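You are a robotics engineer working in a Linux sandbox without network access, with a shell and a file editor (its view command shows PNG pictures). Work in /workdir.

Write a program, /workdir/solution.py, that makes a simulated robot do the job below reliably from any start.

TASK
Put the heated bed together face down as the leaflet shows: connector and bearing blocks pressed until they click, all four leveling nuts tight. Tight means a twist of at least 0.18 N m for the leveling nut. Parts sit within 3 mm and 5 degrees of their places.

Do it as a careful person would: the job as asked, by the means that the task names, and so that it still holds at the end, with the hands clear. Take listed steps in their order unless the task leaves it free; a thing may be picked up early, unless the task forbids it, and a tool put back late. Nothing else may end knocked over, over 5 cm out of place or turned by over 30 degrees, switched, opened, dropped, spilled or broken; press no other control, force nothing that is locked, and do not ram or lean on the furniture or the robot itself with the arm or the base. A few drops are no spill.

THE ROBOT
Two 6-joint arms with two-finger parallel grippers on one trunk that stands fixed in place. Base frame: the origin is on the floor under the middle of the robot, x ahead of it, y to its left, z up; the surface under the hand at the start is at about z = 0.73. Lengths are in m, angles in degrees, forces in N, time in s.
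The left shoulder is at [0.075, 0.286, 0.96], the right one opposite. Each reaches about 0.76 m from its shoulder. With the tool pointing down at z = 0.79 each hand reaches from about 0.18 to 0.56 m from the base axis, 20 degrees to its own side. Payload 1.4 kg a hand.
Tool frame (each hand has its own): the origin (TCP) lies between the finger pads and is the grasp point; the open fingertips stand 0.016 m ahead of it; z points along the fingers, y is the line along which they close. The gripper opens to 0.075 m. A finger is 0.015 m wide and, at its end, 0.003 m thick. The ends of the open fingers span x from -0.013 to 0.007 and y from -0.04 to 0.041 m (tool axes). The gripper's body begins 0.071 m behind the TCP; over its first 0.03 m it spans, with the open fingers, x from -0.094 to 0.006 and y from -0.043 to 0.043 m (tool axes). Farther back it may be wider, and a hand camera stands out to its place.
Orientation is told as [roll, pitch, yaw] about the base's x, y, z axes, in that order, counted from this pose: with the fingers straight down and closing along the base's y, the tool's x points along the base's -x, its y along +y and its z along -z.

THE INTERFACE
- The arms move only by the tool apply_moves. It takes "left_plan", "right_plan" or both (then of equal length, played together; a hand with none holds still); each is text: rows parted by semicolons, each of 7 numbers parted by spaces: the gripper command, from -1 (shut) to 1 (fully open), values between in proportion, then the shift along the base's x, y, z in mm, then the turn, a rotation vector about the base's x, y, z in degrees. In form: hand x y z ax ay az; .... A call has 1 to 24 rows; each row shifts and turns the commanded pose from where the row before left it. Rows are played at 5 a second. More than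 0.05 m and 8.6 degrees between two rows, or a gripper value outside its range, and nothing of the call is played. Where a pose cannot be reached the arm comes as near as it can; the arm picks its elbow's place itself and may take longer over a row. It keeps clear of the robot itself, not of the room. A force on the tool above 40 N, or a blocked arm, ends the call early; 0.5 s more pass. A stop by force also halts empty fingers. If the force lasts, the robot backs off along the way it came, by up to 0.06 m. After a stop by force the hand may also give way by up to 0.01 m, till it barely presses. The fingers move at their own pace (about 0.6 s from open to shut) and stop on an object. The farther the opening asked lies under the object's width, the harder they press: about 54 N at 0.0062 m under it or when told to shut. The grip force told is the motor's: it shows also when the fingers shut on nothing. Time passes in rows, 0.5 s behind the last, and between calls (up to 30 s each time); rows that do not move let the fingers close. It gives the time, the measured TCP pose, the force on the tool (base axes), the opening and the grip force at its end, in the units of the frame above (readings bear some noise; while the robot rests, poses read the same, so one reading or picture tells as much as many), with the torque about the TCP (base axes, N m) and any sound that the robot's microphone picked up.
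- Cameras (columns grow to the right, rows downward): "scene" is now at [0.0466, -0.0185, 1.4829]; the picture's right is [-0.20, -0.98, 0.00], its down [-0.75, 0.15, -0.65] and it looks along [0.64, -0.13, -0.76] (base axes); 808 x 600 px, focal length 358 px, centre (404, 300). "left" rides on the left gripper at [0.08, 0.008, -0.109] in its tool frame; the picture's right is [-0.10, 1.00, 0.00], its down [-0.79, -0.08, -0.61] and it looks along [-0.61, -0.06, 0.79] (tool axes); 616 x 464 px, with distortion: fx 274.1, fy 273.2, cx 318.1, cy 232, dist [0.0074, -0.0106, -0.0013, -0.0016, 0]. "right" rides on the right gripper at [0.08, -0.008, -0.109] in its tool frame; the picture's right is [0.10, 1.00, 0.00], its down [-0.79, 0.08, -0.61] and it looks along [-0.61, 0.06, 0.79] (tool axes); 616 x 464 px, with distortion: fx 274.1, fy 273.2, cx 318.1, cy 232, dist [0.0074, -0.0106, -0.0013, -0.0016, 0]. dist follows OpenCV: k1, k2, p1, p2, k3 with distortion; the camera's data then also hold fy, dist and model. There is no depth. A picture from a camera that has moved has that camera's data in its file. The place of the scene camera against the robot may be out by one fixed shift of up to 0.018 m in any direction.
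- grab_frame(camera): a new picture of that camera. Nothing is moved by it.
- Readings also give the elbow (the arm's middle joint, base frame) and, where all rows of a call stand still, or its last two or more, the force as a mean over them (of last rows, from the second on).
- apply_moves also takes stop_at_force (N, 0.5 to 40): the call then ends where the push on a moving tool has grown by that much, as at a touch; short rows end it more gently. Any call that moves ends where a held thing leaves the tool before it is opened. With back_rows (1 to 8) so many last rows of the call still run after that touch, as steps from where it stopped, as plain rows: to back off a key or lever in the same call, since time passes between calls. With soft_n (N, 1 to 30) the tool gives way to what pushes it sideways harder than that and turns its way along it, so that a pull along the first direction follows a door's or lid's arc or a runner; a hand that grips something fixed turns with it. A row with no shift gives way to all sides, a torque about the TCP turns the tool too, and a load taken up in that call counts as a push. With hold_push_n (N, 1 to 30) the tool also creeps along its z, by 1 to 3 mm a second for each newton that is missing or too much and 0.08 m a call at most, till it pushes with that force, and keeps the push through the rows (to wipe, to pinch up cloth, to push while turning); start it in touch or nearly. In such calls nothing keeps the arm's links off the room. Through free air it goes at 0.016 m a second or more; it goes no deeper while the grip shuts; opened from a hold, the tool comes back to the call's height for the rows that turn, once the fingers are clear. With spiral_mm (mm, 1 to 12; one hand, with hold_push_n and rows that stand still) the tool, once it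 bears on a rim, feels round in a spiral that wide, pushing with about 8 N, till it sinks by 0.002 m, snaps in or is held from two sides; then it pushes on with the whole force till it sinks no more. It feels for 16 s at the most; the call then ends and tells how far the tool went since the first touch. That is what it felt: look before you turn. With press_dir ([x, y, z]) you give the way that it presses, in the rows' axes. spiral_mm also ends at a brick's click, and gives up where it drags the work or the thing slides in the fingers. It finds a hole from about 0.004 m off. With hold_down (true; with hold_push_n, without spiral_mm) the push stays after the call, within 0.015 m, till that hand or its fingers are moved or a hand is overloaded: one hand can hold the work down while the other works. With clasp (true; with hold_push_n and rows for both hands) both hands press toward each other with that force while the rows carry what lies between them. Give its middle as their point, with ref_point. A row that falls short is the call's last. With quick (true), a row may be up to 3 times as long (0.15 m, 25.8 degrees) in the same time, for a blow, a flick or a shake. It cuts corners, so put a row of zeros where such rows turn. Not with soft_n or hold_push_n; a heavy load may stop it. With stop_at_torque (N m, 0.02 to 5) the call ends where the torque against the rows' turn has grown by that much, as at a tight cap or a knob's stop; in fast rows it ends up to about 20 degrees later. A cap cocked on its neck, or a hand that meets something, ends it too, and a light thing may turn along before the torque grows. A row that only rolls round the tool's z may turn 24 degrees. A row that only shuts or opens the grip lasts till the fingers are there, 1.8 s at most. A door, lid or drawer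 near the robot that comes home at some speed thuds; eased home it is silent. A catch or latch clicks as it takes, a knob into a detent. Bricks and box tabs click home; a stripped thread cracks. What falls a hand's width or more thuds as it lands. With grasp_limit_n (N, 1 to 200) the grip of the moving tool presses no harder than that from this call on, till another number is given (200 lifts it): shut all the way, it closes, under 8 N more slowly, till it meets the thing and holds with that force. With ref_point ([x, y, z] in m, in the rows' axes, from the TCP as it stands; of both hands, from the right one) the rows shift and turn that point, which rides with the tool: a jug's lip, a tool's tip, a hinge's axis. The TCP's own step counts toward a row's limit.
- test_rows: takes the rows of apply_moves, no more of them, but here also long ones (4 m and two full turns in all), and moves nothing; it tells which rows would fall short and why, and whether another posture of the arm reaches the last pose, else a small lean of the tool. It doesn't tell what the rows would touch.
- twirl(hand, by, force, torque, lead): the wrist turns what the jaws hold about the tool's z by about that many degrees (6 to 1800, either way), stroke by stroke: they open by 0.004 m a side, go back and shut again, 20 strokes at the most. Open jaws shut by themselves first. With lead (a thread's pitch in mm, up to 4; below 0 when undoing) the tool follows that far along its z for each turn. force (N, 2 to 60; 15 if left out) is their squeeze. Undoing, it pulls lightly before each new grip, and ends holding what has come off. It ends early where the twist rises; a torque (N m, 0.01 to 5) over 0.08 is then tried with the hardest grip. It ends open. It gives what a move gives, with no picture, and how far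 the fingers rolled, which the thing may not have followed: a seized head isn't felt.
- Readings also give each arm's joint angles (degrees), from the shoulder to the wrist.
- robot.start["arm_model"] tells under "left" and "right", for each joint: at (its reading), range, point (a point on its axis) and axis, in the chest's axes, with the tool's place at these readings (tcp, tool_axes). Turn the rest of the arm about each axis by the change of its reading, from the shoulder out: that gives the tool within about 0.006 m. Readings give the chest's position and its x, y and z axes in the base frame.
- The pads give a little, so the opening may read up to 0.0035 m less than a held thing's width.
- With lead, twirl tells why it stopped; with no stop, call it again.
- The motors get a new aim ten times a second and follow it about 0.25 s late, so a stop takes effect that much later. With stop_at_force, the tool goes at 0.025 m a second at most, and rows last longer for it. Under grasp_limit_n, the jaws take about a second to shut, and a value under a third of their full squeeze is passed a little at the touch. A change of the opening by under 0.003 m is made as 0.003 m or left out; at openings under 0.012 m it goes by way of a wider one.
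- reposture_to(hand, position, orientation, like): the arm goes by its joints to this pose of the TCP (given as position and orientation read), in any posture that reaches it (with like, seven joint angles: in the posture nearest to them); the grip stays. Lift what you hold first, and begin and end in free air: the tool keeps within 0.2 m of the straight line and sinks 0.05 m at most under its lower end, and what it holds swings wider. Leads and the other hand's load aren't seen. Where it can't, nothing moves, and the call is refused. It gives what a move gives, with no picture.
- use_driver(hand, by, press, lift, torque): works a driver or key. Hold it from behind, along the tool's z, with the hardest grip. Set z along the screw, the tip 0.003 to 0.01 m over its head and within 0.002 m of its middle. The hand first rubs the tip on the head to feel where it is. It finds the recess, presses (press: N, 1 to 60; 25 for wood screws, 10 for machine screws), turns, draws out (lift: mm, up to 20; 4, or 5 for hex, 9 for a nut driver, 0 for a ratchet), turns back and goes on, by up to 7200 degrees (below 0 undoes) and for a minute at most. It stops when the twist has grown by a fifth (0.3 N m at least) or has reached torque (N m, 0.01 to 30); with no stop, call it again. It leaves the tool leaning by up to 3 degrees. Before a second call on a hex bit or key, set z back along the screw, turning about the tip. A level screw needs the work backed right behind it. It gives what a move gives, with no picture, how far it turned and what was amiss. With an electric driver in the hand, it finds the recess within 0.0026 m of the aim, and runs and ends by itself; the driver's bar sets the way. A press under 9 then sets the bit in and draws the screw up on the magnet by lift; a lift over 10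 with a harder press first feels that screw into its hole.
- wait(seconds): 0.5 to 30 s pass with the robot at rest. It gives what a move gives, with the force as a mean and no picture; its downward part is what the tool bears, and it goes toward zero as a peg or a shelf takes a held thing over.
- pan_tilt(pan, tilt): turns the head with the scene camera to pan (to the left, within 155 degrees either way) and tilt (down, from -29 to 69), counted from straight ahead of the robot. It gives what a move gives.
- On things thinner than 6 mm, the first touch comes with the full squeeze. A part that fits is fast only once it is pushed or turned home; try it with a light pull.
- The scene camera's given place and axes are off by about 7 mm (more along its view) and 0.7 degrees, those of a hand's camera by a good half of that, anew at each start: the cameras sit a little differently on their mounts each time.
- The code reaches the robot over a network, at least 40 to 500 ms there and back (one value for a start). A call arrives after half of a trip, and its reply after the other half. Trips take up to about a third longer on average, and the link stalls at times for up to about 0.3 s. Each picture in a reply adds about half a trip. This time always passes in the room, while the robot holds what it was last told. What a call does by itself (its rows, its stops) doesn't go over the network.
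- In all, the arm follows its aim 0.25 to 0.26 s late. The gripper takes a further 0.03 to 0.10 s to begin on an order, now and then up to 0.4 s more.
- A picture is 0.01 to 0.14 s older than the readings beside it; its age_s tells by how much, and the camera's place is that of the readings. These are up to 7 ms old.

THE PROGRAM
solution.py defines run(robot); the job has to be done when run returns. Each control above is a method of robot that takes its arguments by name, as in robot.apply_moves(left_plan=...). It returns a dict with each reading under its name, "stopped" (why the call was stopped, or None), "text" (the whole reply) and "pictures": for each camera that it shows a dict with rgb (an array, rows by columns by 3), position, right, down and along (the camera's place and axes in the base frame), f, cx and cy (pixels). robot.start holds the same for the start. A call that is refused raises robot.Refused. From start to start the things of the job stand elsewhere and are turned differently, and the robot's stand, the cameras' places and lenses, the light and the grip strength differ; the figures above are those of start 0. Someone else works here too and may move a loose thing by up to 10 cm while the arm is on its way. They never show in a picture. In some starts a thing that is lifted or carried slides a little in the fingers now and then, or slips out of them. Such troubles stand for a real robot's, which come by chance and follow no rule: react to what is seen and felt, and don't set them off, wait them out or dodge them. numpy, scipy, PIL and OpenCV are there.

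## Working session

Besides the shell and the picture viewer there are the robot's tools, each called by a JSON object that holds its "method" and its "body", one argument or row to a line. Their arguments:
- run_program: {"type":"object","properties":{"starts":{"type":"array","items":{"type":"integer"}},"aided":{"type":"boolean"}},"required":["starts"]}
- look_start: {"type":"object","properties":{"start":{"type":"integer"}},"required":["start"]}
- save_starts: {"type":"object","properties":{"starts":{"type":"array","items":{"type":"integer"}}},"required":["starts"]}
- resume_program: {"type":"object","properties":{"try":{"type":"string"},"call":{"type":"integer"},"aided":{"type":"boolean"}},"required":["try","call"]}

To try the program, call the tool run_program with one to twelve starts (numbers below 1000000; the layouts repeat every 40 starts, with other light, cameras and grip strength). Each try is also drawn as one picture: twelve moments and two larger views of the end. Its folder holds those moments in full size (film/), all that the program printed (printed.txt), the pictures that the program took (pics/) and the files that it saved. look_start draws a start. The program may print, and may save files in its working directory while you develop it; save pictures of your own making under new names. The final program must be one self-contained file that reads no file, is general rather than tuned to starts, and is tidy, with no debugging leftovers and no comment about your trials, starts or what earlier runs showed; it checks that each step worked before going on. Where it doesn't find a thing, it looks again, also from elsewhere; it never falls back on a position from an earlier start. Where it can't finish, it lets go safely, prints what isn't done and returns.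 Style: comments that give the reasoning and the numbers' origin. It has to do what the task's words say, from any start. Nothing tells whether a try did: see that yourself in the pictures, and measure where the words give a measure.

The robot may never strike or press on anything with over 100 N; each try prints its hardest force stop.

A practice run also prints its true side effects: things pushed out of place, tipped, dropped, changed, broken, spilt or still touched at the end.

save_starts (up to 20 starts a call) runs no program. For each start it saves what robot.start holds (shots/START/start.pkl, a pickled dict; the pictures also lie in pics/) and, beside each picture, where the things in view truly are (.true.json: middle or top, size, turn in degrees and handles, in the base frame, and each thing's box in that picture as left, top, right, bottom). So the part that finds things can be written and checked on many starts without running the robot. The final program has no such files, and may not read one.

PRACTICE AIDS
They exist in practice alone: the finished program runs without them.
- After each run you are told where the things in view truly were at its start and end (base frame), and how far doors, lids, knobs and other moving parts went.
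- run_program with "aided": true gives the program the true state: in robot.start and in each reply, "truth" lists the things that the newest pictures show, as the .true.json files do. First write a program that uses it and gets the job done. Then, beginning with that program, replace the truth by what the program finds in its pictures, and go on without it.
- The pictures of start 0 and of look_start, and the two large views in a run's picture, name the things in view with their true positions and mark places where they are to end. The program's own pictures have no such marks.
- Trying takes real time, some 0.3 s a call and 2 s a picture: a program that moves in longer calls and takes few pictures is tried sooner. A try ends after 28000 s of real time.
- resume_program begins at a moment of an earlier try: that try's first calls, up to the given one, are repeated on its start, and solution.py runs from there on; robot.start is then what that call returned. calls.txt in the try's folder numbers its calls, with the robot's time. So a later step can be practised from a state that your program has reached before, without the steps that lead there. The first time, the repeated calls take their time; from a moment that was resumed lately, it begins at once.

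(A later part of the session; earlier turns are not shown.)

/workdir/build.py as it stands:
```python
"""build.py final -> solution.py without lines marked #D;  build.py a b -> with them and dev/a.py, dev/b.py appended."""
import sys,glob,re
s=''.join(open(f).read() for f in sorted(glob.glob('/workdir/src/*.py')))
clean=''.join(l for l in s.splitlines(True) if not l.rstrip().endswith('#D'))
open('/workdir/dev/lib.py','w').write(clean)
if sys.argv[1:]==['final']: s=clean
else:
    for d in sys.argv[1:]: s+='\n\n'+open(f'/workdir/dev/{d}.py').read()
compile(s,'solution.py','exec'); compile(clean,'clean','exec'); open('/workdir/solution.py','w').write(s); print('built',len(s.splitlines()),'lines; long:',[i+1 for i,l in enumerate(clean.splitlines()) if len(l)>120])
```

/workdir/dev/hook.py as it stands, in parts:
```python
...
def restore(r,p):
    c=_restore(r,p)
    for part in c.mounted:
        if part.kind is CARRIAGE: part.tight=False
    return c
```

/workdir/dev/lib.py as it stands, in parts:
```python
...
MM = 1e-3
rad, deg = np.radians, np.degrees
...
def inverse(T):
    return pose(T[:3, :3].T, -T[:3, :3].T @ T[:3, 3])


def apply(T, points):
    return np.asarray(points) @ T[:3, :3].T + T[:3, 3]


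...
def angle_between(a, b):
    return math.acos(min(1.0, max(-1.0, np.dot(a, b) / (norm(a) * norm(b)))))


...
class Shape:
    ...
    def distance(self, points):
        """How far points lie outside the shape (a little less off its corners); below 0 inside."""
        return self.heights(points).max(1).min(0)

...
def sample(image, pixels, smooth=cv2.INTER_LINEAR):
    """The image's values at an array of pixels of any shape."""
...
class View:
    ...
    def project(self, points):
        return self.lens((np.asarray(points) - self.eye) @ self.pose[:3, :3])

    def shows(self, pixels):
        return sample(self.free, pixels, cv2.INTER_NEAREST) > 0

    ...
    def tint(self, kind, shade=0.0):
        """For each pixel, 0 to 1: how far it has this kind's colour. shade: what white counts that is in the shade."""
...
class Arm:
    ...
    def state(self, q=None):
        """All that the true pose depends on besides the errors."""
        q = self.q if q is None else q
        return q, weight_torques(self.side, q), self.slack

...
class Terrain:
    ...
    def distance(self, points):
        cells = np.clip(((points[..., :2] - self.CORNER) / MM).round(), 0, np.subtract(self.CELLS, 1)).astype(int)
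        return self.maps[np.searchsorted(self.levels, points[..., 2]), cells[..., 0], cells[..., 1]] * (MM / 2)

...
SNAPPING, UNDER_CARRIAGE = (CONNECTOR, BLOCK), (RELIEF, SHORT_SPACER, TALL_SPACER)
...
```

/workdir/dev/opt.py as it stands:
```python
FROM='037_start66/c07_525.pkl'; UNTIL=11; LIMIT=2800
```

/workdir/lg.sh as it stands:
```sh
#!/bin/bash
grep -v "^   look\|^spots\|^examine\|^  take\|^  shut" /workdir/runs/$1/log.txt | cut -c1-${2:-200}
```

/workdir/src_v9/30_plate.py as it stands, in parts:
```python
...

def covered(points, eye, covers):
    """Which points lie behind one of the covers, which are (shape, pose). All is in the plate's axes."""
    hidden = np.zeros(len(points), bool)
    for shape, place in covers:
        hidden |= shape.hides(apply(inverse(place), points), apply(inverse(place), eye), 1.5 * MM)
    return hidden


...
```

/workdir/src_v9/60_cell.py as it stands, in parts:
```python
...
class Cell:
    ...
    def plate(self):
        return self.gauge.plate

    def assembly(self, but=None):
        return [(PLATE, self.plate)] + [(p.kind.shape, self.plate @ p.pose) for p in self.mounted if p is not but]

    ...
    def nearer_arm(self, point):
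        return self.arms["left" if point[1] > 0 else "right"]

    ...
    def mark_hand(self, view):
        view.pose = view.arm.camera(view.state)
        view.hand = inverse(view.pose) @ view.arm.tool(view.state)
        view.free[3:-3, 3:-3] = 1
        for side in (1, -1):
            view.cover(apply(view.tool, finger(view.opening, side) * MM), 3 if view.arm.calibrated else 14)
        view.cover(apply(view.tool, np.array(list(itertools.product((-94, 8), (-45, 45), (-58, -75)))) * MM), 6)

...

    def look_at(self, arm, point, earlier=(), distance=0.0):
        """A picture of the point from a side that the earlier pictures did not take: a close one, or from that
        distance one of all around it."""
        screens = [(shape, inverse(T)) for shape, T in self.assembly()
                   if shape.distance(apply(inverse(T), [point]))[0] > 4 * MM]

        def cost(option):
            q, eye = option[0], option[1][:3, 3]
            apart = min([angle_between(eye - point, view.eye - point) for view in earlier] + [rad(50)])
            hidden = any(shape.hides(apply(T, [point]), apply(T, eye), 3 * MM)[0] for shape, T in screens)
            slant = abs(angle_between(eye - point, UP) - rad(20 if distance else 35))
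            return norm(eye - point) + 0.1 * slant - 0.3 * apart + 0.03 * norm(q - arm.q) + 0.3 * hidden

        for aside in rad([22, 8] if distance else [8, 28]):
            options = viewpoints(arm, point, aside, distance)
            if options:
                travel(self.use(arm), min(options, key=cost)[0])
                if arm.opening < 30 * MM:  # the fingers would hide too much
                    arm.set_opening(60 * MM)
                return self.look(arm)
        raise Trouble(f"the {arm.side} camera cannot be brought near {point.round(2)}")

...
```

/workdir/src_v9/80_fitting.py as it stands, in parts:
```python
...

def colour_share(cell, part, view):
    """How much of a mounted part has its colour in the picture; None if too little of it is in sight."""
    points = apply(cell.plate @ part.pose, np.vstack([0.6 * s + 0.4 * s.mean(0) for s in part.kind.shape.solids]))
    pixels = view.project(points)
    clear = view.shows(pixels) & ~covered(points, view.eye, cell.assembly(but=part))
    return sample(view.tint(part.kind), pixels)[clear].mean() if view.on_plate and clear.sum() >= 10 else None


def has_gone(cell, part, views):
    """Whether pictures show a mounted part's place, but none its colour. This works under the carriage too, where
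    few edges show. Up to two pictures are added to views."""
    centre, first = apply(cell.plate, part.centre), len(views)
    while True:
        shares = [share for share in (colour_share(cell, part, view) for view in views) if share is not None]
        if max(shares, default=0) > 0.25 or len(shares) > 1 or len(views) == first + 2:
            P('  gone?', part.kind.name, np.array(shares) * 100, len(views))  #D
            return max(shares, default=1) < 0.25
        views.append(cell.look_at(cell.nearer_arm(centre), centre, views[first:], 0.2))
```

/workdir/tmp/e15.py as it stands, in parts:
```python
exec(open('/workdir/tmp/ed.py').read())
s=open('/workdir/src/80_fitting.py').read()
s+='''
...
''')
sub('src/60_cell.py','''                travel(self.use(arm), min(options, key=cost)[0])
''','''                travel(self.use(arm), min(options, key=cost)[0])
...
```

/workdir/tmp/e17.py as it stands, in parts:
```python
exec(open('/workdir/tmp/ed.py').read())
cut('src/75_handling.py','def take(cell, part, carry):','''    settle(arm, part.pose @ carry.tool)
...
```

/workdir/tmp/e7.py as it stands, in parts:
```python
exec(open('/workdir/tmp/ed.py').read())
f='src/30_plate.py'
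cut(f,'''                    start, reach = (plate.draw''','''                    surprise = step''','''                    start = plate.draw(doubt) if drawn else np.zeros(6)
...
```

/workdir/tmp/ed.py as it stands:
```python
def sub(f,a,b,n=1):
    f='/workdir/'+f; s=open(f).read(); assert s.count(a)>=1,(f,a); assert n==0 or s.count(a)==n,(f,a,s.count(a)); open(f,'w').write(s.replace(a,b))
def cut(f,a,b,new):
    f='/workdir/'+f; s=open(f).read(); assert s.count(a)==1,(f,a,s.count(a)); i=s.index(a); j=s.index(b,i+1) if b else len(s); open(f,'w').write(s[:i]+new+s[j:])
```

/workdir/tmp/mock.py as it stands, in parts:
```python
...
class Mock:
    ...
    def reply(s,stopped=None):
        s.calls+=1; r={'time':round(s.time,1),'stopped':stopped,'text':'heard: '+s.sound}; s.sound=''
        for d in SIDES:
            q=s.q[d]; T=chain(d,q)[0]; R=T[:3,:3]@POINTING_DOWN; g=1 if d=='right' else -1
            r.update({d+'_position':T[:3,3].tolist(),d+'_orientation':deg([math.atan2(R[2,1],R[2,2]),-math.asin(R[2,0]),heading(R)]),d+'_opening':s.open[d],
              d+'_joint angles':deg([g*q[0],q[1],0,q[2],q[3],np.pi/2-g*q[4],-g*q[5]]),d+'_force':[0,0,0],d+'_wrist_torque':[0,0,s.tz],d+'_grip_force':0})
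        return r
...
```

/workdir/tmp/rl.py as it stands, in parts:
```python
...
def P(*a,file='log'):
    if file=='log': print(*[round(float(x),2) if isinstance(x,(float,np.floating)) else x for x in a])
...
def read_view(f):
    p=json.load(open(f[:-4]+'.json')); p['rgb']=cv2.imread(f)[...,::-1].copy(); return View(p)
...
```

```bash
cd /workdir && cat > tmp/e18.py <<'EOF'
exec(open('/workdir/tmp/ed.py').read())
cut('src/60_cell.py','    def look_at(self','''            slant = abs(''','''    def look_at(self, arm, points, earlier=(), distance=0.0):
        """A picture of a point, or of at least a third of several, from a side that the earlier pictures did not
        take: a close one, or from that distance one of all around."""
        points = np.reshape(points, (-1, 3))
        point = points.mean(0)
        screens = [(shape, T) for shape, T in self.assembly() if shape.distance(apply(inverse(T), [point]))[0] > 4 * MM]

        def cost(option):
            q, eye = option[0], option[1][:3, 3]
            apart = min([angle_between(eye - point, view.eye - point) for view in earlier] + [rad(50)])
            hidden = max(3 * covered(points, eye, screens, 2.5 * MM).mean() - 2, 0)
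''')
sub('src/30_plate.py','''def covered(points, eye, covers):
    """Which points lie behind one of the covers, which are (shape, pose). All is in the plate's axes."""''','''def covered(points, eye, covers, grow=1.5 * MM):
    """Which points lie behind one of the covers, which are (shape, pose)."""''')
sub('src/30_plate.py','apply(inverse(place), eye), 1.5 * MM)','apply(inverse(place), eye), grow)')
cut('src/80_fitting.py','def colour_share',None,'''def has_gone(cell, part, views):
    """Whether pictures show a mounted part's place, but none its colour. This works under the carriage too, where
    few edges show. Up to two pictures are added to views."""
    inside = np.vstack([solid.mean(0) + (solid - solid.mean(0)) * (0.8, 0.8, share)
                        for solid in part.kind.shape.solids for share in (0.7, 0.25)])
    first, shares = len(views), []
    for i in range(first + 2):
        points = apply(cell.plate @ part.pose, inside)
        if i == len(views):
            views.append(cell.look_at(cell.nearer_arm(points[0]), points, views[first:]))
        view, pixels = views[i], views[i].project(points)
        clear = view.shows(pixels) & ~covered(points, view.eye, cell.assembly(but=part))
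        if view.on_plate is not None and clear.sum() >= 12:
            shares.append(sample(view.tint(part.kind), pixels)[clear].mean())
            P('  gone?', part.kind.name, shares[-1], clear.sum(), i, view.on_plate)  #D
            if shares[-1] > 0.25:  # a part that is there has 0.5 to 1
                return False
    return bool(shares)
''')
EOF
python3 tmp/e18.py; cat > tmp/vp.py <<'EOF'
exec(open('/workdir/tmp/rl.py').read())
def travel(arm,q): arm.q=q
def park(arm): pass
def look(c,arm,**k):
    v=read_view(glob.glob(f'/workdir/shots/0/pics/000_{arm.side}.png')[0]); v.arm,v.state,v.opening=arm,arm.state(),.06; c.mark_hand(v); v.on_plate=1; v.tint=lambda k:np.zeros((464,616),np.float32); return v
Cell.look=look
for run in ('66','69','72','75','76','78','63'):
  cell=restore(None,glob.glob(f'/workdir/runs/037_start{run}/c07*.pkl')[0]); out=[]
  for a in cell.arms.values(): a.reply[a.side+'_opening']=.06
  for part in cell.mounted:
    if part.kind in UNDER_CARRIAGE:
        views=[]; g=has_gone(cell,part,views)
        inside = np.vstack([solid.mean(0) + (solid - solid.mean(0)) * (0.8, 0.8, share) for solid in part.kind.shape.solids for share in (0.7, 0.25)]); pts=apply(cell.plate@part.pose,inside)
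        out.append((part.kind.name[:5],[int((v.shows(v.project(pts))&~covered(pts,v.eye,cell.assembly(but=part))).sum()) for v in views]))
  print(run,out)
EOF
OMP_NUM_THREADS=1 python3 tmp/vp.py
```

```text
66 [('strai', [49, 50]), ('short', [0, 0]), ('tall ', [28, 26]), ('tall ', [30, 28]), ('tall ', [24, 26])]
69 [('strai', [50, 35]), ('short', [0, 0]), ('tall ', [29, 27]), ('tall ', [25, 26]), ('tall ', [27, 26])]
72 [('strai', [50, 36]), ('short', [0, 0]), ('tall ', [29, 25]), ('tall ', [26, 23]), ('tall ', [27, 25])]
75 [('strai', [34, 50]), ('short', [0, 1]), ('tall ', [28, 18]), ('tall ', [25, 25]), ('tall ', [27, 26])]
76 [('strai', [50, 38]), ('short', [0, 0]), ('tall ', [26, 22]), ('tall ', [25, 25]), ('tall ', [26, 26])]
78 [('strai', [40, 50]), ('short', [0, 0]), ('tall ', [30, 29]), ('tall ', [26, 26]), ('tall ', [26, 26])]
63 [('strai', [39, 49]), ('short', [0, 0]), ('tall ', [28, 25]), ('tall ', [26, 25]), ('tall ', [25, 22])]
```

```bash
cd /workdir && cat > tmp/e19.py <<'EOF'
exec(open('/workdir/tmp/ed.py').read())
sub('src/60_cell.py','covered(points, eye, screens, 2.5 * MM)','covered(points, eye, screens)')
sub('src/30_plate.py','def covered(points, eye, covers, grow=1.5 * MM):','def covered(points, eye, covers):')
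sub('src/30_plate.py','apply(inverse(place), eye), grow)','apply(inverse(place), eye), 1.5 * MM)')
EOF
python3 tmp/e19.py; OMP_NUM_THREADS=1 python3 tmp/vp.py
```

```text
66 [('strai', [49, 50]), ('short', [16, 14]), ('tall ', [22, 22]), ('tall ', [23, 17]), ('tall ', [19, 17])]
69 [('strai', [50, 35]), ('short', [17, 24]), ('tall ', [22, 26]), ('tall ', [26, 22]), ('tall ', [20, 20])]
72 [('strai', [50, 36]), ('short', [17, 18]), ('tall ', [21, 25]), ('tall ', [19, 18]), ('tall ', [18, 19])]
75 [('strai', [34, 50]), ('short', [18, 24]), ('tall ', [19, 18]), ('tall ', [20, 25]), ('tall ', [22, 20])]
76 [('strai', [50, 38]), ('short', [16, 24]), ('tall ', [18, 22]), ('tall ', [19, 18]), ('tall ', [21, 19])]
78 [('strai', [40, 50]), ('short', [18, 24]), ('tall ', [22, 17]), ('tall ', [22, 20]), ('tall ', [22, 20])]
63 [('strai', [39, 49]), ('short', [16, 19]), ('tall ', [19, 25]), ('tall ', [22, 18]), ('tall ', [27, 22])]
```

```bash
cd /workdir && echo "FROM='037_start66/c07_525.pkl'; UNTIL=7; LIMIT=2000" > dev/opt.py; python3 build.py tools full res hook opt; python3 -c "import solution"
```

```text
built 3010 lines; long: [263]
```

{"method": "resume_program", "body": {
  "try": "037_start66",
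  "call": 525,
  "aided": true
}}

```text
start 66: the program ran to its end; ended at 1191 s after 146 calls; force stops 0; side effects: none; picture: runs/039_start66/film.png
truly, at the start (base frame, m): heated bed plate middle [0.545, 0.02, 0.76], turned 101.0 degrees; strain relief middle [0.474, 0.21, 0.748], turned 19.0 degrees; tall bed spacer middle [0.42, 0.435, 0.739], turned 65.0 degrees; tall bed spacer middle [0.379, 0.16, 0.739], turned -131.0 degrees; short bed spacer middle [0.589, 0.352, 0.748], turned -90.0 degrees; tall bed spacer middle [0.383, 0.102, 0.739], turned 58.0 degrees; bed carriage middle [0.603, 0.258, 0.756], turned -89.0 degrees; heater connector middle [0.445, 0.263, 0.748], turned -179.0 degrees; linear bearing block middle [0.416, -0.031, 0.754], turned 7.0 degrees; linear bearing block middle [0.66, -0.23, 0.754], turned 92.0 degrees; leveling nut middle [0.385, -0.128, 0.741], turned 120.0 degrees; leveling nut middle [0.566, -0.249, 0.748], turned -36.0 degrees; leveling nut middle [0.521, -0.132, 0.748], turned -55.0 degrees; leveling nut middle [0.456, -0.187, 0.748], turned 17.0 degrees; orange cloth middle [0.528, 0.566, 0.748], its own corners [[0.634, 0.589, 0.731], [0.527, 0.595, 0.731], [0.462, 0.496, 0.744], [0.57, 0.621, 0.732]], 25% lying open; red parts tray middle [0.58, 0.79, 0.873], turned -90.0 degrees
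truly, at the end (base frame, m): heated bed plate middle [0.461, 0.003, 0.76], turned 90.0 degrees; strain relief middle [0.391, -0.042, 0.755], turned 91.0 degrees; tall bed spacer middle [0.517, -0.052, 0.758], turned 7.0 degrees; tall bed spacer middle [0.516, 0.058, 0.758], turned -135.0 degrees; short bed spacer middle [0.407, -0.053, 0.76], turned 156.0 degrees; tall bed spacer middle [0.405, 0.058, 0.758], turned 23.0 degrees; bed carriage middle [0.46, 0.003, 0.772], turned -90.0 degrees; heater connector middle [0.401, 0.007, 0.76], turned 90.0 degrees; linear bearing block middle [0.312, 0.056, 0.742], turned 61.0 degrees; linear bearing block middle [0.66, -0.23, 0.754], turned 92.0 degrees; leveling nut middle [0.382, -0.128, 0.74], turned 122.0 degrees; leveling nut middle [0.566, -0.249, 0.748], turned -36.0 degrees; leveling nut middle [0.521, -0.131, 0.748], turned -55.0 degrees; leveling nut middle [0.456, -0.187, 0.748], turned 17.0 degrees; green work board middle [0.544, 0.043, 0.74], turned -89.0 degrees; heated bed leaflet middle [0.833, -0.012, 0.863], turned -87.0 degrees
enough
```

```bash
cd /workdir; ./lg.sh 039_start66 170 | head -60
```

```text
SAVED c06_525 call 525 cpu 0.33
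  gone? strain relief 0.99 50 0 225
  gone? short spacer 0.0 18 1 121
  gone? short spacer 0.0 14 2 186
  gone? tall spacer 1.0 32 1 121
  gone? tall spacer 0.88 32 2 186
  gone? tall spacer 1.0 27 2 186
TROUBLE the short spacer has left its place 938.1 assemble do check_underneath
  in place? short spacer 0.16 [-0.4  0.  -0.3  0.1 -0.8  0. ] 168 #540 TRUE-mine [-148.    31.   -24.3] tilt 0 yaw 0
  in place? short spacer 0.17 [ 0.2 -0.   1.1 -0.  -0.1  0. ] 128 #542 TRUE-mine [-148.    31.   -24.3] tilt 0 yaw 0
  in place? carriage 0.92 [ 0.1  0.1 -0.1 -0.   0.   0.3] 249 #545 TRUE-mine [0.  0.  0.2] tilt 0 yaw 0
SAVED c02_562 call 562 cpu 4.02
  set [ 1.6  0.3  4.2 -0.4 -0.3 -0.2]
===== 1056.8 short spacer final cost 1.42 left from [254.6 -21.3 736.5] 0.0 to [404.2 -51.5 753.8] 0.0 tilts 18.0 18.0 [-3.6  0.  18.4] 16.0 [-46.  53.  75.  35.   4.  16
  try 1095.0 looks 3 miss [ 0.3 -0.2  0.   0.5  0.8 -0.5] height 5.19
  at [ 0.7 -0.5 14.7  0.5  1.1 -0.8] read [ 0.1 -0.2 14.1] [-0.6, 1.3, 0.1]
   depth fix [-0.4  0.3  0.4]
  at [ 1.2 -0.3  7.   0.6  1.  -0.8] read [ 0.8 -0.2  6.6] [0.0, 0.5, 1.4]
  in place? short spacer 0.86 [ 0.  -0.2  0.6 -1.9 -1.6  0. ] 125 #623 TRUE-mine [ 1.  -1.  -0.3] tilt 0 yaw 0
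SAVED c06_623 call 623 cpu 8.94
  gone? strain relief 1.0 49 0 102
  gone? tall spacer 0.99 28 0 102
  gone? tall spacer 1.0 48 1 124
  gone? tall spacer 1.0 48 0 102
  gone? short spacer 1.0 48 0 102
===== 1127.0 carriage final cost 3.04 left from [602.8 262.  756. ] 0.03 to [458.6   4.  766.8] 0.0 tilts 18.01 18.0 [-55.  -45.6  13.9] 22.0 [-35.  41.  96.  29.   9.  3
  try 1169.6 looks 3 miss [-0.5 -0.1  0.  -0.5 -0.  -0.1] height 2.96
  at [-0.1  0.5  2.6 -0.1  0.3  0. ] read [-0.4  0.3  2.6] [0.2, 0.3, -0.1]
   depth fix [ 0.1 -0.  -0. ]
  gone? strain relief 0.97 50 0 201
  gone? tall spacer 1.0 19 1 165
  gone? tall spacer 1.0 22 2 178
  gone? tall spacer 0.78 31 2 178
  gone? short spacer 1.0 12 1 165
  in place? carriage 0.82 [-0.4  0.   0.5  0.   0.2 -0.1] 201 #671 TRUE-mine [-1.   0.   0.2] tilt 0 yaw 0
SAVED c07_671 call 671 cpu 11.89
END 671 1190.4 cpu 11.89
```

```bash
cd /workdir && rm -rf src_v9 && cp -r src src_v9 && printf "LIMIT=6000\nUNTIL=99\n" > dev/opt.py; python3 build.py tools full opt; python3 -c "import solution"; df -h /workdir | tail -1; du -sh runs
```

```text
built 2989 lines; long: [263]
/dev/vda        252G  9.2G   72G  12% /
7.4G	runs
```

{"method": "run_program", "body": {
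  "starts": [104,105,95,92,82,86,87,93,97,100],
  "aided": true
}}

```text
start 104: the program ran to its end; ended at 3280 s after 1593 calls; force stops 0; side effects: none; picture: runs/040_start104/film.png
truly, at the start (base frame, m): heated bed plate middle [0.397, -0.06, 0.76], turned -124.0 degrees; strain relief middle [0.57, 0.044, 0.748], turned 34.0 degrees; tall bed spacer middle [0.508, 0.061, 0.751], turned -163.0 degrees; short bed spacer middle [0.521, 0.231, 0.736], turned 4.0 degrees; tall bed spacer middle [0.617, -0.105, 0.751], turned 166.0 degrees; bed carriage middle [0.684, -0.026, 0.756], turned -135.0 degrees; heater connector middle [0.573, -0.04, 0.748], turned -20.0 degrees; linear bearing block middle [0.513, -0.164, 0.754], turned 18.0 degrees; linear bearing block middle [0.407, -0.412, 0.754], turned -30.0 degrees; leveling nut middle [0.472, -0.322, 0.748], turned -59.0 degrees; leveling nut middle [0.358, -0.351, 0.748], turned 82.0 degrees; leveling nut middle [0.338, -0.205, 0.748], turned -135.0 degrees; leveling nut middle [0.27, -0.332, 0.748], turned 158.0 degrees; green work board middle [0.488, -0.134, 0.74], turned -135.0 degrees; heated bed leaflet middle [0.68, -0.358, 0.863], turned -137.0 degrees
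truly, at the end (base frame, m): heated bed plate middle [0.387, -0.117, 0.76], turned -132.0 degrees; strain relief middle [0.468, -0.132, 0.755], turned -132.0 degrees; tall bed spacer middle [0.384, -0.039, 0.758], turned -32.0 degrees; tall bed spacer middle [0.31, -0.12, 0.758], turned 168.0 degrees; short bed spacer middle [0.464, -0.114, 0.76], turned -51.0 degrees; tall bed spacer middle [0.39, -0.195, 0.758], turned 158.0 degrees; bed carriage middle [0.386, -0.117, 0.772], turned -133.0 degrees; heater connector middle [0.428, -0.161, 0.76], turned -132.0 degrees; linear bearing block middle [0.401, -0.101, 0.783], turned 49.0 degrees; linear bearing block middle [0.372, -0.133, 0.783], turned 47.0 degrees; leveling nut middle [0.39, -0.195, 0.777], turned -9.0 degrees; leveling nut middle [0.383, -0.039, 0.777], turned 92.0 degrees; leveling nut middle [0.464, -0.114, 0.777], turned 101.0 degrees; leveling nut middle [0.309, -0.121, 0.777], turned -91.0 degrees; green work board middle [0.488, -0.134, 0.74], turned -135.0 degrees; heated bed leaflet middle [0.68, -0.358, 0.863], turned -137.0 degrees
The heated bed is together.

start 105: the program ran to its end; ended at 2881 s after 1698 calls; force stops 0; side effects: none; picture: runs/040_start105/film.png
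truly, at the start (base frame, m): heated bed plate middle [0.555, 0.1, 0.76], turned -90.0 degrees; strain relief middle [0.496, 0.31, 0.748], turned -171.0 degrees; tall bed spacer middle [0.401, 0.383, 0.751], turned -18.0 degrees; tall bed spacer middle [0.405, 0.258, 0.751], turned 17.0 degrees; short bed spacer middle [0.311, 0.371, 0.736], turned 177.0 degrees; tall bed spacer middle [0.432, 0.173, 0.751], turned 73.0 degrees; bed carriage middle [0.602, 0.315, 0.756], turned -90.0 degrees; heater connector middle [0.438, 0.365, 0.748], turned -129.0 degrees; linear bearing block middle [0.353, -0.091, 0.742], turned 87.0 degrees; linear bearing block middle [0.508, -0.186, 0.754], turned -87.0 degrees; leveling nut middle [0.423, 0.114, 0.748], turned 5.0 degrees; leveling nut middle [0.644, -0.17, 0.748], turned -25.0 degrees; leveling nut middle [0.676, 0.049, 0.748], turned 154.0 degrees; leveling nut middle [0.385, -0.159, 0.746], turned 62.0 degrees; orange cloth middle [0.528, 0.616, 0.748], its own corners [[0.634, 0.639, 0.731], [0.527, 0.645, 0.731], [0.462, 0.546, 0.744], [0.57, 0.671, 0.732]], 25% lying open; hex key middle [0.49, 0.92, 0.862], turned -90.0 degrees
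truly, at the end (base frame, m): heated bed plate middle [0.439, 0.154, 0.76], turned -103.0 degrees; strain relief middle [0.516, 0.181, 0.755], turned -103.0 degrees; tall bed spacer middle [0.398, 0.22, 0.758], turned -60.0 degrees; short bed spacer middle [0.505, 0.195, 0.76], turned 63.0 degrees; bed carriage middle [0.438, 0.155, 0.772], turned -103.0 degrees; heater connector middle [0.496, 0.136, 0.76], turned 76.0 degrees; linear bearing block middle [0.443, 0.176, 0.783], turned 77.0 degrees; linear bearing block middle [0.433, 0.133, 0.783], turned -103.0 degrees; leveling nut middle [0.505, 0.195, 0.777], turned -74.0 degrees; leveling nut middle [0.397, 0.22, 0.777], turned 3.0 degrees; leveling nut middle [0.48, 0.088, 0.777], turned 107.0 degrees; leveling nut middle [0.373, 0.113, 0.777], turned 27.0 degrees; orange cloth middle [0.528, 0.616, 0.748], its own corners [[0.634, 0.639, 0.731], [0.527, 0.645, 0.731], [0.462, 0.546, 0.744], [0.57, 0.671, 0.732]], 25% lying open
The heated bed is together.

start 95: the program ran to its end; ended at 1503 s after 849 calls; force stops 0; side effects: none; picture: runs/040_start95/film.png
truly, at the start (base frame, m): heated bed plate middle [0.609, -0.031, 0.76], turned -80.0 degrees; strain relief middle [0.535, 0.201, 0.748], turned -107.0 degrees; tall bed spacer middle [0.412, 0.06, 0.739], turned 117.0 degrees; tall bed spacer middle [0.464, 0.057, 0.751], turned -113.0 degrees; short bed spacer middle [0.54, 0.365, 0.736], turned -7.0 degrees; tall bed spacer middle [0.432, 0.155, 0.739], turned 128.0 degrees; bed carriage middle [0.652, 0.215, 0.756], turned -90.0 degrees; heater connector middle [0.567, 0.08, 0.748], turned 141.0 degrees; linear bearing block middle [0.42, -0.089, 0.742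], turned -1.0 degrees; linear bearing block middle [0.476, -0.197, 0.754], turned 125.0 degrees; leveling nut middle [0.71, -0.174, 0.748], turned -90.0 degrees; leveling nut middle [0.685, -0.311, 0.748], turned -21.0 degrees; leveling nut middle [0.422, -0.022, 0.74], turned -88.0 degrees; leveling nut middle [0.449, -0.29, 0.748], turned -8.0 degrees; green work board middle [0.59, 0.0, 0.74], turned -90.0 degrees; orange cloth middle [0.578, 0.516, 0.748], its own corners [[0.684, 0.539, 0.731], [0.577, 0.545, 0.731], [0.512, 0.446, 0.744], [0.62, 0.571, 0.732]], 25% lying open
truly, at the end (base frame, m): heated bed plate middle [0.503, -0.27, 0.76], turned -83.0 degrees; strain relief middle [0.567, -0.219, 0.755], turned -84.0 degrees; tall bed spacer middle [0.454, -0.331, 0.758], turned 75.0 degrees; tall bed spacer middle [0.564, -0.318, 0.758], turned -165.0 degrees; short bed spacer middle [0.551, -0.209, 0.76], turned 154.0 degrees; tall bed spacer middle [0.441, -0.222, 0.758], turned 70.0 degrees; bed carriage middle [0.652, 0.215, 0.756], turned -90.0 degrees; heater connector middle [0.563, -0.267, 0.76], turned 97.0 degrees; linear bearing block middle [0.42, -0.089, 0.742], turned -1.0 degrees; linear bearing block middle [0.351, 0.014, 0.742], turned 150.0 degrees; leveling nut middle [0.354, 0.19, 0.736], turned -46.0 degrees; leveling nut middle [0.684, -0.311, 0.748], turned -21.0 degrees; leveling nut middle [0.42, -0.021, 0.736], turned -88.0 degrees; leveling nut middle [0.343, -0.207, 0.736], turned -18.0 degrees; orange cloth middle [0.578, 0.516, 0.748], its own corners [[0.684, 0.539, 0.731], [0.577, 0.545, 0.731], [0.512, 0.446, 0.744], [0.62, 0.571, 0.732]], 25% lying open
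Stopped, because no grip brings the carriage to its place.
Not done: 1 x carriage, 2 x bearing block, 4 x leveling nut.

start 92: the program ran to its end; ended at 2869 s after 1630 calls; force stops 0; side effects: none; picture: runs/040_start92/film.png
truly, at the start (base frame, m): heated bed plate middle [0.534, 0.01, 0.76], turned -23.0 degrees; strain relief middle [0.391, 0.16, 0.748], turned -55.0 degrees; tall bed spacer middle [0.584, 0.345, 0.751], turned 50.0 degrees; tall bed spacer middle [0.401, 0.031, 0.751], turned -62.0 degrees; short bed spacer middle [0.315, 0.219, 0.736], turned -2.0 degrees; tall bed spacer middle [0.44, 0.238, 0.751], turned -19.0 degrees; bed carriage middle [0.602, 0.215, 0.756], turned -90.0 degrees; heater connector middle [0.469, 0.134, 0.748], turned 137.0 degrees; linear bearing block middle [0.67, -0.071, 0.754], turned 149.0 degrees; linear bearing block middle [0.492, -0.31, 0.754], turned -130.0 degrees; leveling nut middle [0.519, -0.144, 0.748], turned -70.0 degrees; leveling nut middle [0.401, -0.239, 0.748], turned 6.0 degrees; leveling nut middle [0.396, -0.028, 0.748], turned 33.0 degrees; leveling nut middle [0.602, -0.308, 0.748], turned 15.0 degrees; green work board middle [0.54, 0.0, 0.74], turned -90.0 degrees
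truly, at the end (base frame, m): heated bed plate middle [0.464, 0.018, 0.76], turned -1.0 degrees; strain relief middle [0.422, 0.09, 0.755], turned -1.0 degrees; tall bed spacer middle [0.518, -0.038, 0.758], turned -25.0 degrees; tall bed spacer middle [0.521, 0.072, 0.758], turned -58.0 degrees; bed carriage middle [0.464, 0.019, 0.772], turned 179.0 degrees; heater connector middle [0.47, 0.078, 0.76], turned -3.0 degrees; linear bearing block middle [0.442, 0.019, 0.783], turned 179.0 degrees; linear bearing block middle [0.486, 0.018, 0.783], turned 178.0 degrees; leveling nut middle [0.411, 0.075, 0.777], turned -65.0 degrees; leveling nut middle [0.521, 0.072, 0.777], turned 13.0 degrees; leveling nut middle [0.408, -0.035, 0.777], turned -8.0 degrees; leveling nut middle [0.518, -0.038, 0.777], turned -3.0 degrees; orange cloth middle [0.528, 0.516, 0.748], its own corners [[0.634, 0.539, 0.731], [0.527, 0.545, 0.731], [0.462, 0.446, 0.744], [0.57, 0.571, 0.732]], 25% lying open; red parts tray middle [0.58, 0.74, 0.873], turned -90.0 degrees; hex key middle [0.49, 0.82, 0.862], turned -90.0 degrees
The heated bed is together.

start 82: the program ran to its end; ended at 2465 s after 1366 calls; force stops 0; side effects: none; picture: runs/040_start82/film.png
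truly, at the start (base frame, m): heated bed plate middle [0.512, -0.072, 0.76], turned 109.0 degrees; strain relief middle [0.367, 0.06, 0.741], turned 46.0 degrees; tall bed spacer middle [0.338, 0.165, 0.739], turned 30.0 degrees; tall bed spacer middle [0.444, 0.172, 0.751], turned -34.0 degrees; short bed spacer middle [0.335, 0.231, 0.736], turned 39.0 degrees; tall bed spacer middle [0.5, 0.057, 0.751], turned -160.0 degrees; bed carriage middle [0.602, 0.165, 0.756], turned -90.0 degrees; heater connector middle [0.471, 0.122, 0.748], turned -104.0 degrees; linear bearing block middle [0.445, -0.2, 0.754], turned -90.0 degrees; linear bearing block middle [0.597, -0.252, 0.754], turned 173.0 degrees; leveling nut middle [0.651, -0.065, 0.748], turned -166.0 degrees; leveling nut middle [0.414, -0.362, 0.748], turned -30.0 degrees; leveling nut middle [0.354, -0.228, 0.736], turned 12.0 degrees; leveling nut middle [0.486, -0.319, 0.748], turned -18.0 degrees; green work board middle [0.54, -0.05, 0.74], turned -90.0 degrees
truly, at the end (base frame, m): heated bed plate middle [0.458, -0.188, 0.76], turned 96.0 degrees; strain relief middle [0.393, -0.239, 0.755], turned 96.0 degrees; tall bed spacer middle [0.518, -0.237, 0.758], turned -17.0 degrees; short bed spacer middle [0.409, -0.249, 0.76], turned -39.0 degrees; tall bed spacer middle [0.397, -0.14, 0.758], turned 165.0 degrees; bed carriage middle [0.458, -0.189, 0.772], turned -84.0 degrees; heater connector middle [0.398, -0.189, 0.76], turned 95.0 degrees; linear bearing block middle [0.455, -0.167, 0.783], turned -84.0 degrees; linear bearing block middle [0.46, -0.211, 0.783], turned 96.0 degrees; leveling nut middle [0.507, -0.128, 0.777], turned 137.0 degrees; leveling nut middle [0.518, -0.237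, 0.777], turned -16.0 degrees; leveling nut middle [0.409, -0.248, 0.777], turned -47.0 degrees; leveling nut middle [0.397, -0.139, 0.777], turned -25.0 degrees; orange cloth middle [0.528, 0.466, 0.748], its own corners [[0.634, 0.489, 0.731], [0.527, 0.495, 0.731], [0.462, 0.396, 0.744], [0.57, 0.521, 0.732]], 25% lying open; hex key middle [0.49, 0.77, 0.862], turned -90.0 degrees; red parts tray middle [0.58, 0.69, 0.873], turned -90.0 degrees
The heated bed is together.

start 86: the program ran to its end; ended at 2761 s after 1366 calls; force stops 0; side effects: none; picture: runs/040_start86/film.png
truly, at the start (base frame, m): heated bed plate middle [0.586, 0.058, 0.76], turned 81.0 degrees; strain relief middle [0.458, 0.23, 0.748], turned -141.0 degrees; tall bed spacer middle [0.399, 0.398, 0.751], turned -132.0 degrees; tall bed spacer middle [0.471, 0.094, 0.751], turned -14.0 degrees; short bed spacer middle [0.295, 0.342, 0.736], turned -89.0 degrees; tall bed spacer middle [0.379, 0.198, 0.738], turned -90.0 degrees; bed carriage middle [0.602, 0.265, 0.756], turned -90.0 degrees; heater connector middle [0.538, 0.171, 0.748], turned -8.0 degrees; linear bearing block middle [0.558, -0.1, 0.754], turned 55.0 degrees; linear bearing block middle [0.487, -0.237, 0.754], turned 116.0 degrees; leveling nut middle [0.454, -0.035, 0.748], turned 104.0 degrees; leveling nut middle [0.431, -0.23, 0.748], turned -161.0 degrees; leveling nut middle [0.38, -0.098, 0.741], turned 168.0 degrees; leveling nut middle [0.464, -0.162, 0.748], turned -56.0 degrees; green work board middle [0.54, 0.05, 0.74], turned -90.0 degrees
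truly, at the end (base frame, m): heated bed plate middle [0.455, 0.108, 0.76], turned 90.0 degrees; strain relief middle [0.385, 0.065, 0.755], turned 91.0 degrees; tall bed spacer middle [0.51, 0.054, 0.758], turned -166.0 degrees; tall bed spacer middle [0.509, 0.164, 0.758], turned -60.0 degrees; tall bed spacer middle [0.4, 0.164, 0.758], turned 109.0 degrees; bed carriage middle [0.455, 0.108, 0.772], turned -90.0 degrees; heater connector middle [0.395, 0.113, 0.76], turned 90.0 degrees; linear bearing block middle [0.455, 0.086, 0.783], turned 91.0 degrees; linear bearing block middle [0.455, 0.13, 0.783], turned 90.0 degrees; leveling nut middle [0.4, 0.053, 0.777], turned 65.0 degrees; leveling nut middle [0.51, 0.054, 0.777], turned -153.0 degrees; leveling nut middle [0.4, 0.163, 0.777], turned 142.0 degrees; leveling nut middle [0.51, 0.164, 0.777], turned -57.0 degrees; orange cloth middle [0.528, 0.566, 0.748], its own corners [[0.634, 0.589, 0.731], [0.527, 0.595, 0.731], [0.462, 0.496, 0.744], [0.57, 0.621, 0.732]], 25% lying open
The heated bed is together.

start 87: the program ran to its end; ended at 2613 s after 1411 calls; force stops 0; side effects: none; picture: runs/040_start87/film.png
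truly, at the start (base frame, m): heated bed plate middle [0.53, -0.004, 0.76], turned 2.0 degrees; strain relief middle [0.382, 0.195, 0.748], turned 136.0 degrees; tall bed spacer middle [0.516, 0.36, 0.739], turned -16.0 degrees; tall bed spacer middle [0.46, 0.108, 0.751], turned -76.0 degrees; short bed spacer middle [0.477, 0.339, 0.748], turned 96.0 degrees; tall bed spacer middle [0.36, 0.055, 0.751], turned 86.0 degrees; bed carriage middle [0.552, 0.215, 0.756], turned -90.0 degrees; heater connector middle [0.528, 0.111, 0.748], turned -83.0 degrees; linear bearing block middle [0.387, -0.02, 0.754], turned 145.0 degrees; linear bearing block middle [0.393, -0.314, 0.754], turned 142.0 degrees; leveling nut middle [0.306, -0.045, 0.736], turned -55.0 degrees; leveling nut middle [0.527, -0.293, 0.748], turned -47.0 degrees; leveling nut middle [0.311, -0.137, 0.736], turned -109.0 degrees; leveling nut middle [0.352, -0.218, 0.748], turned -124.0 degrees; green work board middle [0.49, 0.0, 0.74], turned -90.0 degrees
truly, at the end (base frame, m): heated bed plate middle [0.433, -0.029, 0.76], turned 12.0 degrees; strain relief middle [0.377, 0.031, 0.755], turned 11.0 degrees; tall bed spacer middle [0.391, -0.094, 0.758], turned -175.0 degrees; tall bed spacer middle [0.476, 0.036, 0.758], turned -101.0 degrees; tall bed spacer middle [0.498, -0.072, 0.758], turned -19.0 degrees; bed carriage middle [0.432, -0.028, 0.772], turned 12.0 degrees; heater connector middle [0.426, 0.031, 0.76], turned -169.0 degrees; linear bearing block middle [0.411, -0.033, 0.783], turned -169.0 degrees; linear bearing block middle [0.454, -0.024, 0.783], turned -169.0 degrees; leveling nut middle [0.368, 0.014, 0.777], turned -135.0 degrees; leveling nut middle [0.39,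 -0.094, 0.777], turned -33.0 degrees; leveling nut middle [0.476, 0.036, 0.777], turned 5.0 degrees; leveling nut middle [0.498, -0.071, 0.777], turned -139.0 degrees; orange cloth middle [0.478, 0.516, 0.748], its own corners [[0.584, 0.539, 0.731], [0.477, 0.545, 0.731], [0.412, 0.446, 0.744], [0.52, 0.571, 0.732]], 25% lying open; red parts tray middle [0.53, 0.74, 0.873], turned -90.0 degrees; hex key middle [0.44, 0.82, 0.862], turned -90.0 degrees
The heated bed is together.

start 93: the program ran to its end; ended at 3141 s after 1710 calls; force stops 1, the hardest at 40 N; side effects: none; picture: runs/040_start93/film.png
truly, at the start (base frame, m): heated bed plate middle [0.505, -0.1, 0.76], turned -90.0 degrees; strain relief middle [0.393, 0.148, 0.748], turned -152.0 degrees; tall bed spacer middle [0.294, 0.002, 0.739], turned -165.0 degrees; tall bed spacer middle [0.403, 0.036, 0.751], turned -84.0 degrees; short bed spacer middle [0.448, 0.249, 0.748], turned 44.0 degrees; tall bed spacer middle [0.435, 0.006, 0.751], turned -19.0 degrees; bed carriage middle [0.552, 0.115, 0.756], turned -90.0 degrees; heater connector middle [0.418, 0.071, 0.748], turned 28.0 degrees; linear bearing block middle [0.328, -0.159, 0.75], turned 70.0 degrees; linear bearing block middle [0.612, -0.402, 0.754], turned 142.0 degrees; leveling nut middle [0.389, -0.139, 0.748], turned 121.0 degrees; leveling nut middle [0.492, -0.384, 0.748], turned -34.0 degrees; leveling nut middle [0.611, -0.217, 0.748], turned -179.0 degrees; leveling nut middle [0.345, -0.355, 0.748], turned -64.0 degrees; green work board middle [0.49, -0.1, 0.74], turned -90.0 degrees; orange cloth middle [0.478, 0.416, 0.748], its own corners [[0.584, 0.439, 0.731], [0.477, 0.445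, 0.731], [0.412, 0.346, 0.744], [0.52, 0.471, 0.732]], 25% lying open
truly, at the end (base frame, m): heated bed plate middle [0.443, -0.129, 0.76], turned -103.0 degrees; strain relief middle [0.521, -0.103, 0.755], turned -104.0 degrees; tall bed spacer middle [0.378, -0.17, 0.758], turned 174.0 degrees; tall bed spacer middle [0.402, -0.063, 0.758], turned -95.0 degrees; short bed spacer middle [0.51, -0.088, 0.76], turned 13.0 degrees; tall bed spacer middle [0.484, -0.195, 0.758], turned -73.0 degrees; bed carriage middle [0.443, -0.128, 0.772], turned -104.0 degrees; heater connector middle [0.501, -0.148, 0.76], turned -105.0 degrees; linear bearing block middle [0.438, -0.149, 0.783], turned 76.0 degrees; linear bearing block middle [0.448, -0.107, 0.783], turned -105.0 degrees; leveling nut middle [0.484, -0.195, 0.777], turned 63.0 degrees; leveling nut middle [0.403, -0.062, 0.777], turned -23.0 degrees; leveling nut middle [0.51, -0.088, 0.777], turned 145.0 degrees; leveling nut middle [0.377, -0.169, 0.777], turned -85.0 degrees; orange cloth middle [0.478, 0.416, 0.748], its own corners [[0.584, 0.439, 0.731], [0.477, 0.445, 0.731], [0.412, 0.346, 0.744], [0.52, 0.471, 0.732]], 25% lying open; hex key middle [0.44, 0.72, 0.862], turned -90.0 degrees
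The heated bed is together.

start 97: the program ran to its end; ended at 2865 s after 1446 calls; force stops 0; side effects: none; picture: runs/040_start97/film.png
truly, at the start (base frame, m): heated bed plate middle [0.51, 0.025, 0.76], turned 169.0 degrees; strain relief middle [0.41, 0.178, 0.748], turned -143.0 degrees; tall bed spacer middle [0.292, 0.313, 0.739], turned -15.0 degrees; tall bed spacer middle [0.356, 0.13, 0.751], turned -70.0 degrees; short bed spacer middle [0.245, 0.262, 0.736], turned -6.0 degrees; tall bed spacer middle [0.345, 0.255, 0.751], turned -11.0 degrees; bed carriage middle [0.552, 0.215, 0.756], turned -90.0 degrees; heater connector middle [0.365, 0.049, 0.748], turned 50.0 degrees; linear bearing block middle [0.314, -0.122, 0.743], turned 25.0 degrees; linear bearing block middle [0.476, -0.257, 0.754], turned -111.0 degrees; leveling nut middle [0.375, -0.005, 0.748], turned 103.0 degrees; leveling nut middle [0.374, -0.308, 0.748], turned 104.0 degrees; leveling nut middle [0.431, -0.156, 0.748], turned -2.0 degrees; leveling nut middle [0.573, -0.307, 0.748], turned 71.0 degrees; green work board middle [0.49, 0.0, 0.74], turned -90.0 degrees
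truly, at the end (base frame, m): heated bed plate middle [0.423, 0.017, 0.76], turned 174.0 degrees; strain relief middle [0.459, -0.058, 0.755], turned 174.0 degrees; tall bed spacer middle [0.484, 0.065, 0.758], turned -112.0 degrees; short bed spacer middle [0.472, -0.044, 0.76], turned -72.0 degrees; tall bed spacer middle [0.375, 0.078, 0.758], turned -55.0 degrees; bed carriage middle [0.423, 0.017, 0.772], turned -6.0 degrees; heater connector middle [0.412, -0.042, 0.76], turned -7.0 degrees; linear bearing block middle [0.401, 0.02, 0.783], turned 173.0 degrees; linear bearing block middle [0.445, 0.015, 0.783], turned -7.0 degrees; leveling nut middle [0.363, -0.032, 0.777], turned 76.0 degrees; leveling nut middle [0.375, 0.077, 0.777], turned 57.0 degrees; leveling nut middle [0.472, -0.044, 0.777], turned -35.0 degrees; leveling nut middle [0.484, 0.065, 0.777], turned 92.0 degrees; orange cloth middle [0.478, 0.516, 0.748], its own corners [[0.584, 0.539, 0.731], [0.477, 0.545, 0.731], [0.412, 0.446, 0.744], [0.52, 0.571, 0.732]], 25% lying open; red parts tray middle [0.53, 0.74, 0.873], turned -90.0 degrees; hex key middle [0.44, 0.82, 0.862], turned -90.0 degrees
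The heated bed is together.

start 100: the program ran to its end; ended at 2850 s after 1371 calls; force stops 0; side effects: none; picture: runs/040_start100/film.png
truly, at the start (base frame, m): heated bed plate middle [0.564, 0.001, 0.76], turned 88.0 degrees; strain relief middle [0.431, 0.233, 0.748], turned -45.0 degrees; tall bed spacer middle [0.301, 0.206, 0.739], turned -88.0 degrees; tall bed spacer middle [0.394, 0.08, 0.751], turned -170.0 degrees; short bed spacer middle [0.288, 0.401, 0.736], turned -166.0 degrees; tall bed spacer middle [0.351, 0.318, 0.751], turned -13.0 degrees; bed carriage middle [0.552, 0.265, 0.756], turned -90.0 degrees; heater connector middle [0.405, 0.31, 0.748], turned -49.0 degrees; linear bearing block middle [0.376, -0.029, 0.754], turned -102.0 degrees; linear bearing block middle [0.624, -0.266, 0.754], turned -10.0 degrees; leveling nut middle [0.51, -0.121, 0.748], turned 85.0 degrees; leveling nut middle [0.545, -0.214, 0.748], turned -176.0 degrees; leveling nut middle [0.366, 0.029, 0.748], turned -35.0 degrees; leveling nut middle [0.417, -0.154, 0.748], turned 27.0 degrees; green work board middle [0.49, 0.05, 0.74], turned -90.0 degrees
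truly, at the end (base frame, m): heated bed plate middle [0.447, -0.004, 0.76], turned 84.0 degrees; strain relief middle [0.373, -0.041, 0.755], turned 84.0 degrees; tall bed spacer middle [0.397, 0.056, 0.758], turned -63.0 degrees; tall bed spacer middle [0.496, -0.064, 0.758], turned 139.0 degrees; short bed spacer middle [0.387, -0.054, 0.76], turned 74.0 degrees; tall bed spacer middle [0.507, 0.045, 0.758], turned -54.0 degrees; bed carriage middle [0.446, -0.004, 0.772], turned -96.0 degrees; heater connector middle [0.387, 0.007, 0.76], turned -95.0 degrees; linear bearing block middle [0.444, -0.026, 0.783], turned -96.0 degrees; linear bearing block middle [0.449, 0.018, 0.783], turned 83.0 degrees; leveling nut middle [0.507, 0.045, 0.777], turned 35.0 degrees; leveling nut middle [0.496, -0.064, 0.777], turned 175.0 degrees; leveling nut middle [0.397, 0.056, 0.777], turned -38.0 degrees; leveling nut middle [0.386, -0.054, 0.777], turned -21.0 degrees; orange cloth middle [0.478, 0.566, 0.748], its own corners [[0.584, 0.589, 0.731], [0.477, 0.595, 0.731], [0.412, 0.496, 0.744], [0.52, 0.621, 0.732]], 25% lying open; red parts tray middle [0.53, 0.79, 0.873], turned -90.0 degrees
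The heated bed is together.
```

```bash
cd /workdir; for r in runs/040_*; do echo "== $r"; grep "TROUBLE\|rake\|raking\|loosened\|left the tool\|pop\|thud\|crack" $r/log.txt | cut -c1-190 | head -14; done; grep "better place\|aside\|drag" runs/040_start95/log.txt | cut -c1-170
```

```text
== runs/040_start100
== runs/040_start104
===== rake tall spacer 2.06 [735.6  55.2 750. ] [-21.3  83.3  40.1   6.2  -5.2 -96. ]
  raking [ 1.6  0.4  0.9 -0.   0.3 -0. ] [-1.1, 0.4, 1.4]
  raked [ 7.9  0.7 18.7 -0.6 -2.3  0.4] [3.0, -2.5, -0.2]
===== rake tall spacer 2.08 [737.8  54.4 751. ] [-21.3  84.8  36.7   7.8  -5.2 -96. ]
  raking [ 0.6  0.  -0.3 -0.3  0.2 -0.2] [-1.6, 0.3, 1.5]
  raked [ 7.8 -0.  17.7 -0.5 -2.   0.4] [4.4, -1.5, 0.1]
===== rake tall spacer 1.71 [716.5  64.3 749.8] [-15.9  78.4  45.6  11.3   3.4  90.8]
  raking [0.3 0.2 2.1 1.3 1.2 1. ] [-1.8, 0.2, 2.0]
  raked [-0.7 -4.6  4.7 -0.4 -0.2 -0.7] [4.9, -1.5, -0.1]
TROUBLE the carriage is no longer where it was 1204.9 assemble do mount take
== runs/040_start105
TROUBLE the leveling nut does not go on 2006.5 assemble do mount put_on fit_nut start_on
== runs/040_start82
== runs/040_start86
== runs/040_start87
== runs/040_start92
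===== rake bearing block 1.67 [668.1 -70.7 754.3] [ 15.6  66.3  69.7  -2.3   4.5 -85. ]
  raking [ 1.2  0.4  0.2 -0.6 -0.2 -0.8] [-0.7, -0.3, 2.1]
  raked [13.7  3.1 24.5  1.7 -3.5 -0.2] [3.9, 1.0, -1.1]
TROUBLE the bearing block has not come along 299.6 assemble rake
===== rake bearing block 1.67 [666.5 -71.8 754.3] [ 15.6  65.7  70.4  -2.7   4.5 -85. ]
  raking [ 0.9  1.   0.3 -0.3 -0.3 -0.5] [-2.6, -0.2, 2.2]
  raked [13.1  3.3 23.8  1.7 -3.2 -0.2] [4.0, 1.5, -0.8]
TROUBLE the bearing block has not come along 377.7 assemble rake
TEXT #232 451.3 apply_moves ['stopped in row 1 (left hand): the held thing left the tool; the commanded pose is now the measured one']
TROUBLE the left arm was stopped on its way: stopped in row 1 (left hand): the held thing left the tool; the commanded pose is now the measured one 451.3 assemble make_room set_down travel t
== runs/040_start93
TROUBLE the connector is no longer where it was 486.7 assemble do mount take
TEXT #501 913.5 apply_moves ['stopped in row 6 (left hand): the held thing left the tool; the commanded pose is now the measured one']
TROUBLE the left arm was stopped on its way: stopped in row 6 (left hand): the held thing left the tool; the commanded pose is now the measured one 913.5 assemble do mount put_on travel trav
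== runs/040_start95
TROUBLE no grip brings the carriage to its place 1018.2 assemble do mount choose_carry
TROUBLE no grip brings the carriage to its place 1075.5 assemble do mount choose_carry
TROUBLE no grip brings the carriage to its place 1132.3 assemble do mount choose_carry
TROUBLE no grip brings the carriage to its place 1190.1 assemble do mount choose_carry
TROUBLE no grip brings the carriage to its place 1249.3 assemble do mount choose_carry
TROUBLE no grip brings the carriage to its place 1307.8 assemble do mount choose_carry
TROUBLE no grip brings the carriage to its place 1366.9 assemble do mount choose_carry
TROUBLE no grip brings the carriage to its place 1426.7 assemble do mount choose_carry
TROUBLE no grip brings the carriage to its place 1494.3 assemble do mount choose_carry
== runs/040_start97
better place 67.45 10.56 [615.9 -22.4 748.8] [ -88.4 -227.6    0.     0.     0.     0. ]
===== aside bearing block 2.1 right [ 485.6 -190.1  754.3] [357.5  20.  730. ]
better place 67.42 9.86 [615.9 -22.7 748.8] [ -88.4 -227.3    0.     0.     0.     0. ]
===== aside leveling nut 2.56 right [ 460.  -283.7  748.2] [ 357.5 -200.   730. ]
better place 67.4 9.16 [615.9 -22.8 748.8] [ -88.4 -227.2    0.     0.     0.     0. ]
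===== aside leveling nut 4.07 right [ 718.6 -164.4  748.2] [357.5 200.  730. ]
better place 67.42 9.16 [615.9 -22.7 748.8] [ -88.4 -227.3    0.     0.     0.     0. ]
drag -0.91 right 1 [ 52.8 -57.2  24.1] 32.0
  dragged 4.2 [0.6, 4.3, 3.3] [-4.9  4.7  0.   0.   0.   1.5]
better place 5.83 5.59 [ 515.5 -237.9  748.8] [  2.  -32.1   0.    0.    0.  -15. ]
drag -1.24 right 1 [ 53.8 -56.2  24.8] 16.0
  dragged 4.2 [2.3, 2.1, 2.9] [ 1.1 -0.8  0.   0.   0.   1.1]
better place 4.0 4.0 [ 513.5 -263.4  748.8] None
```

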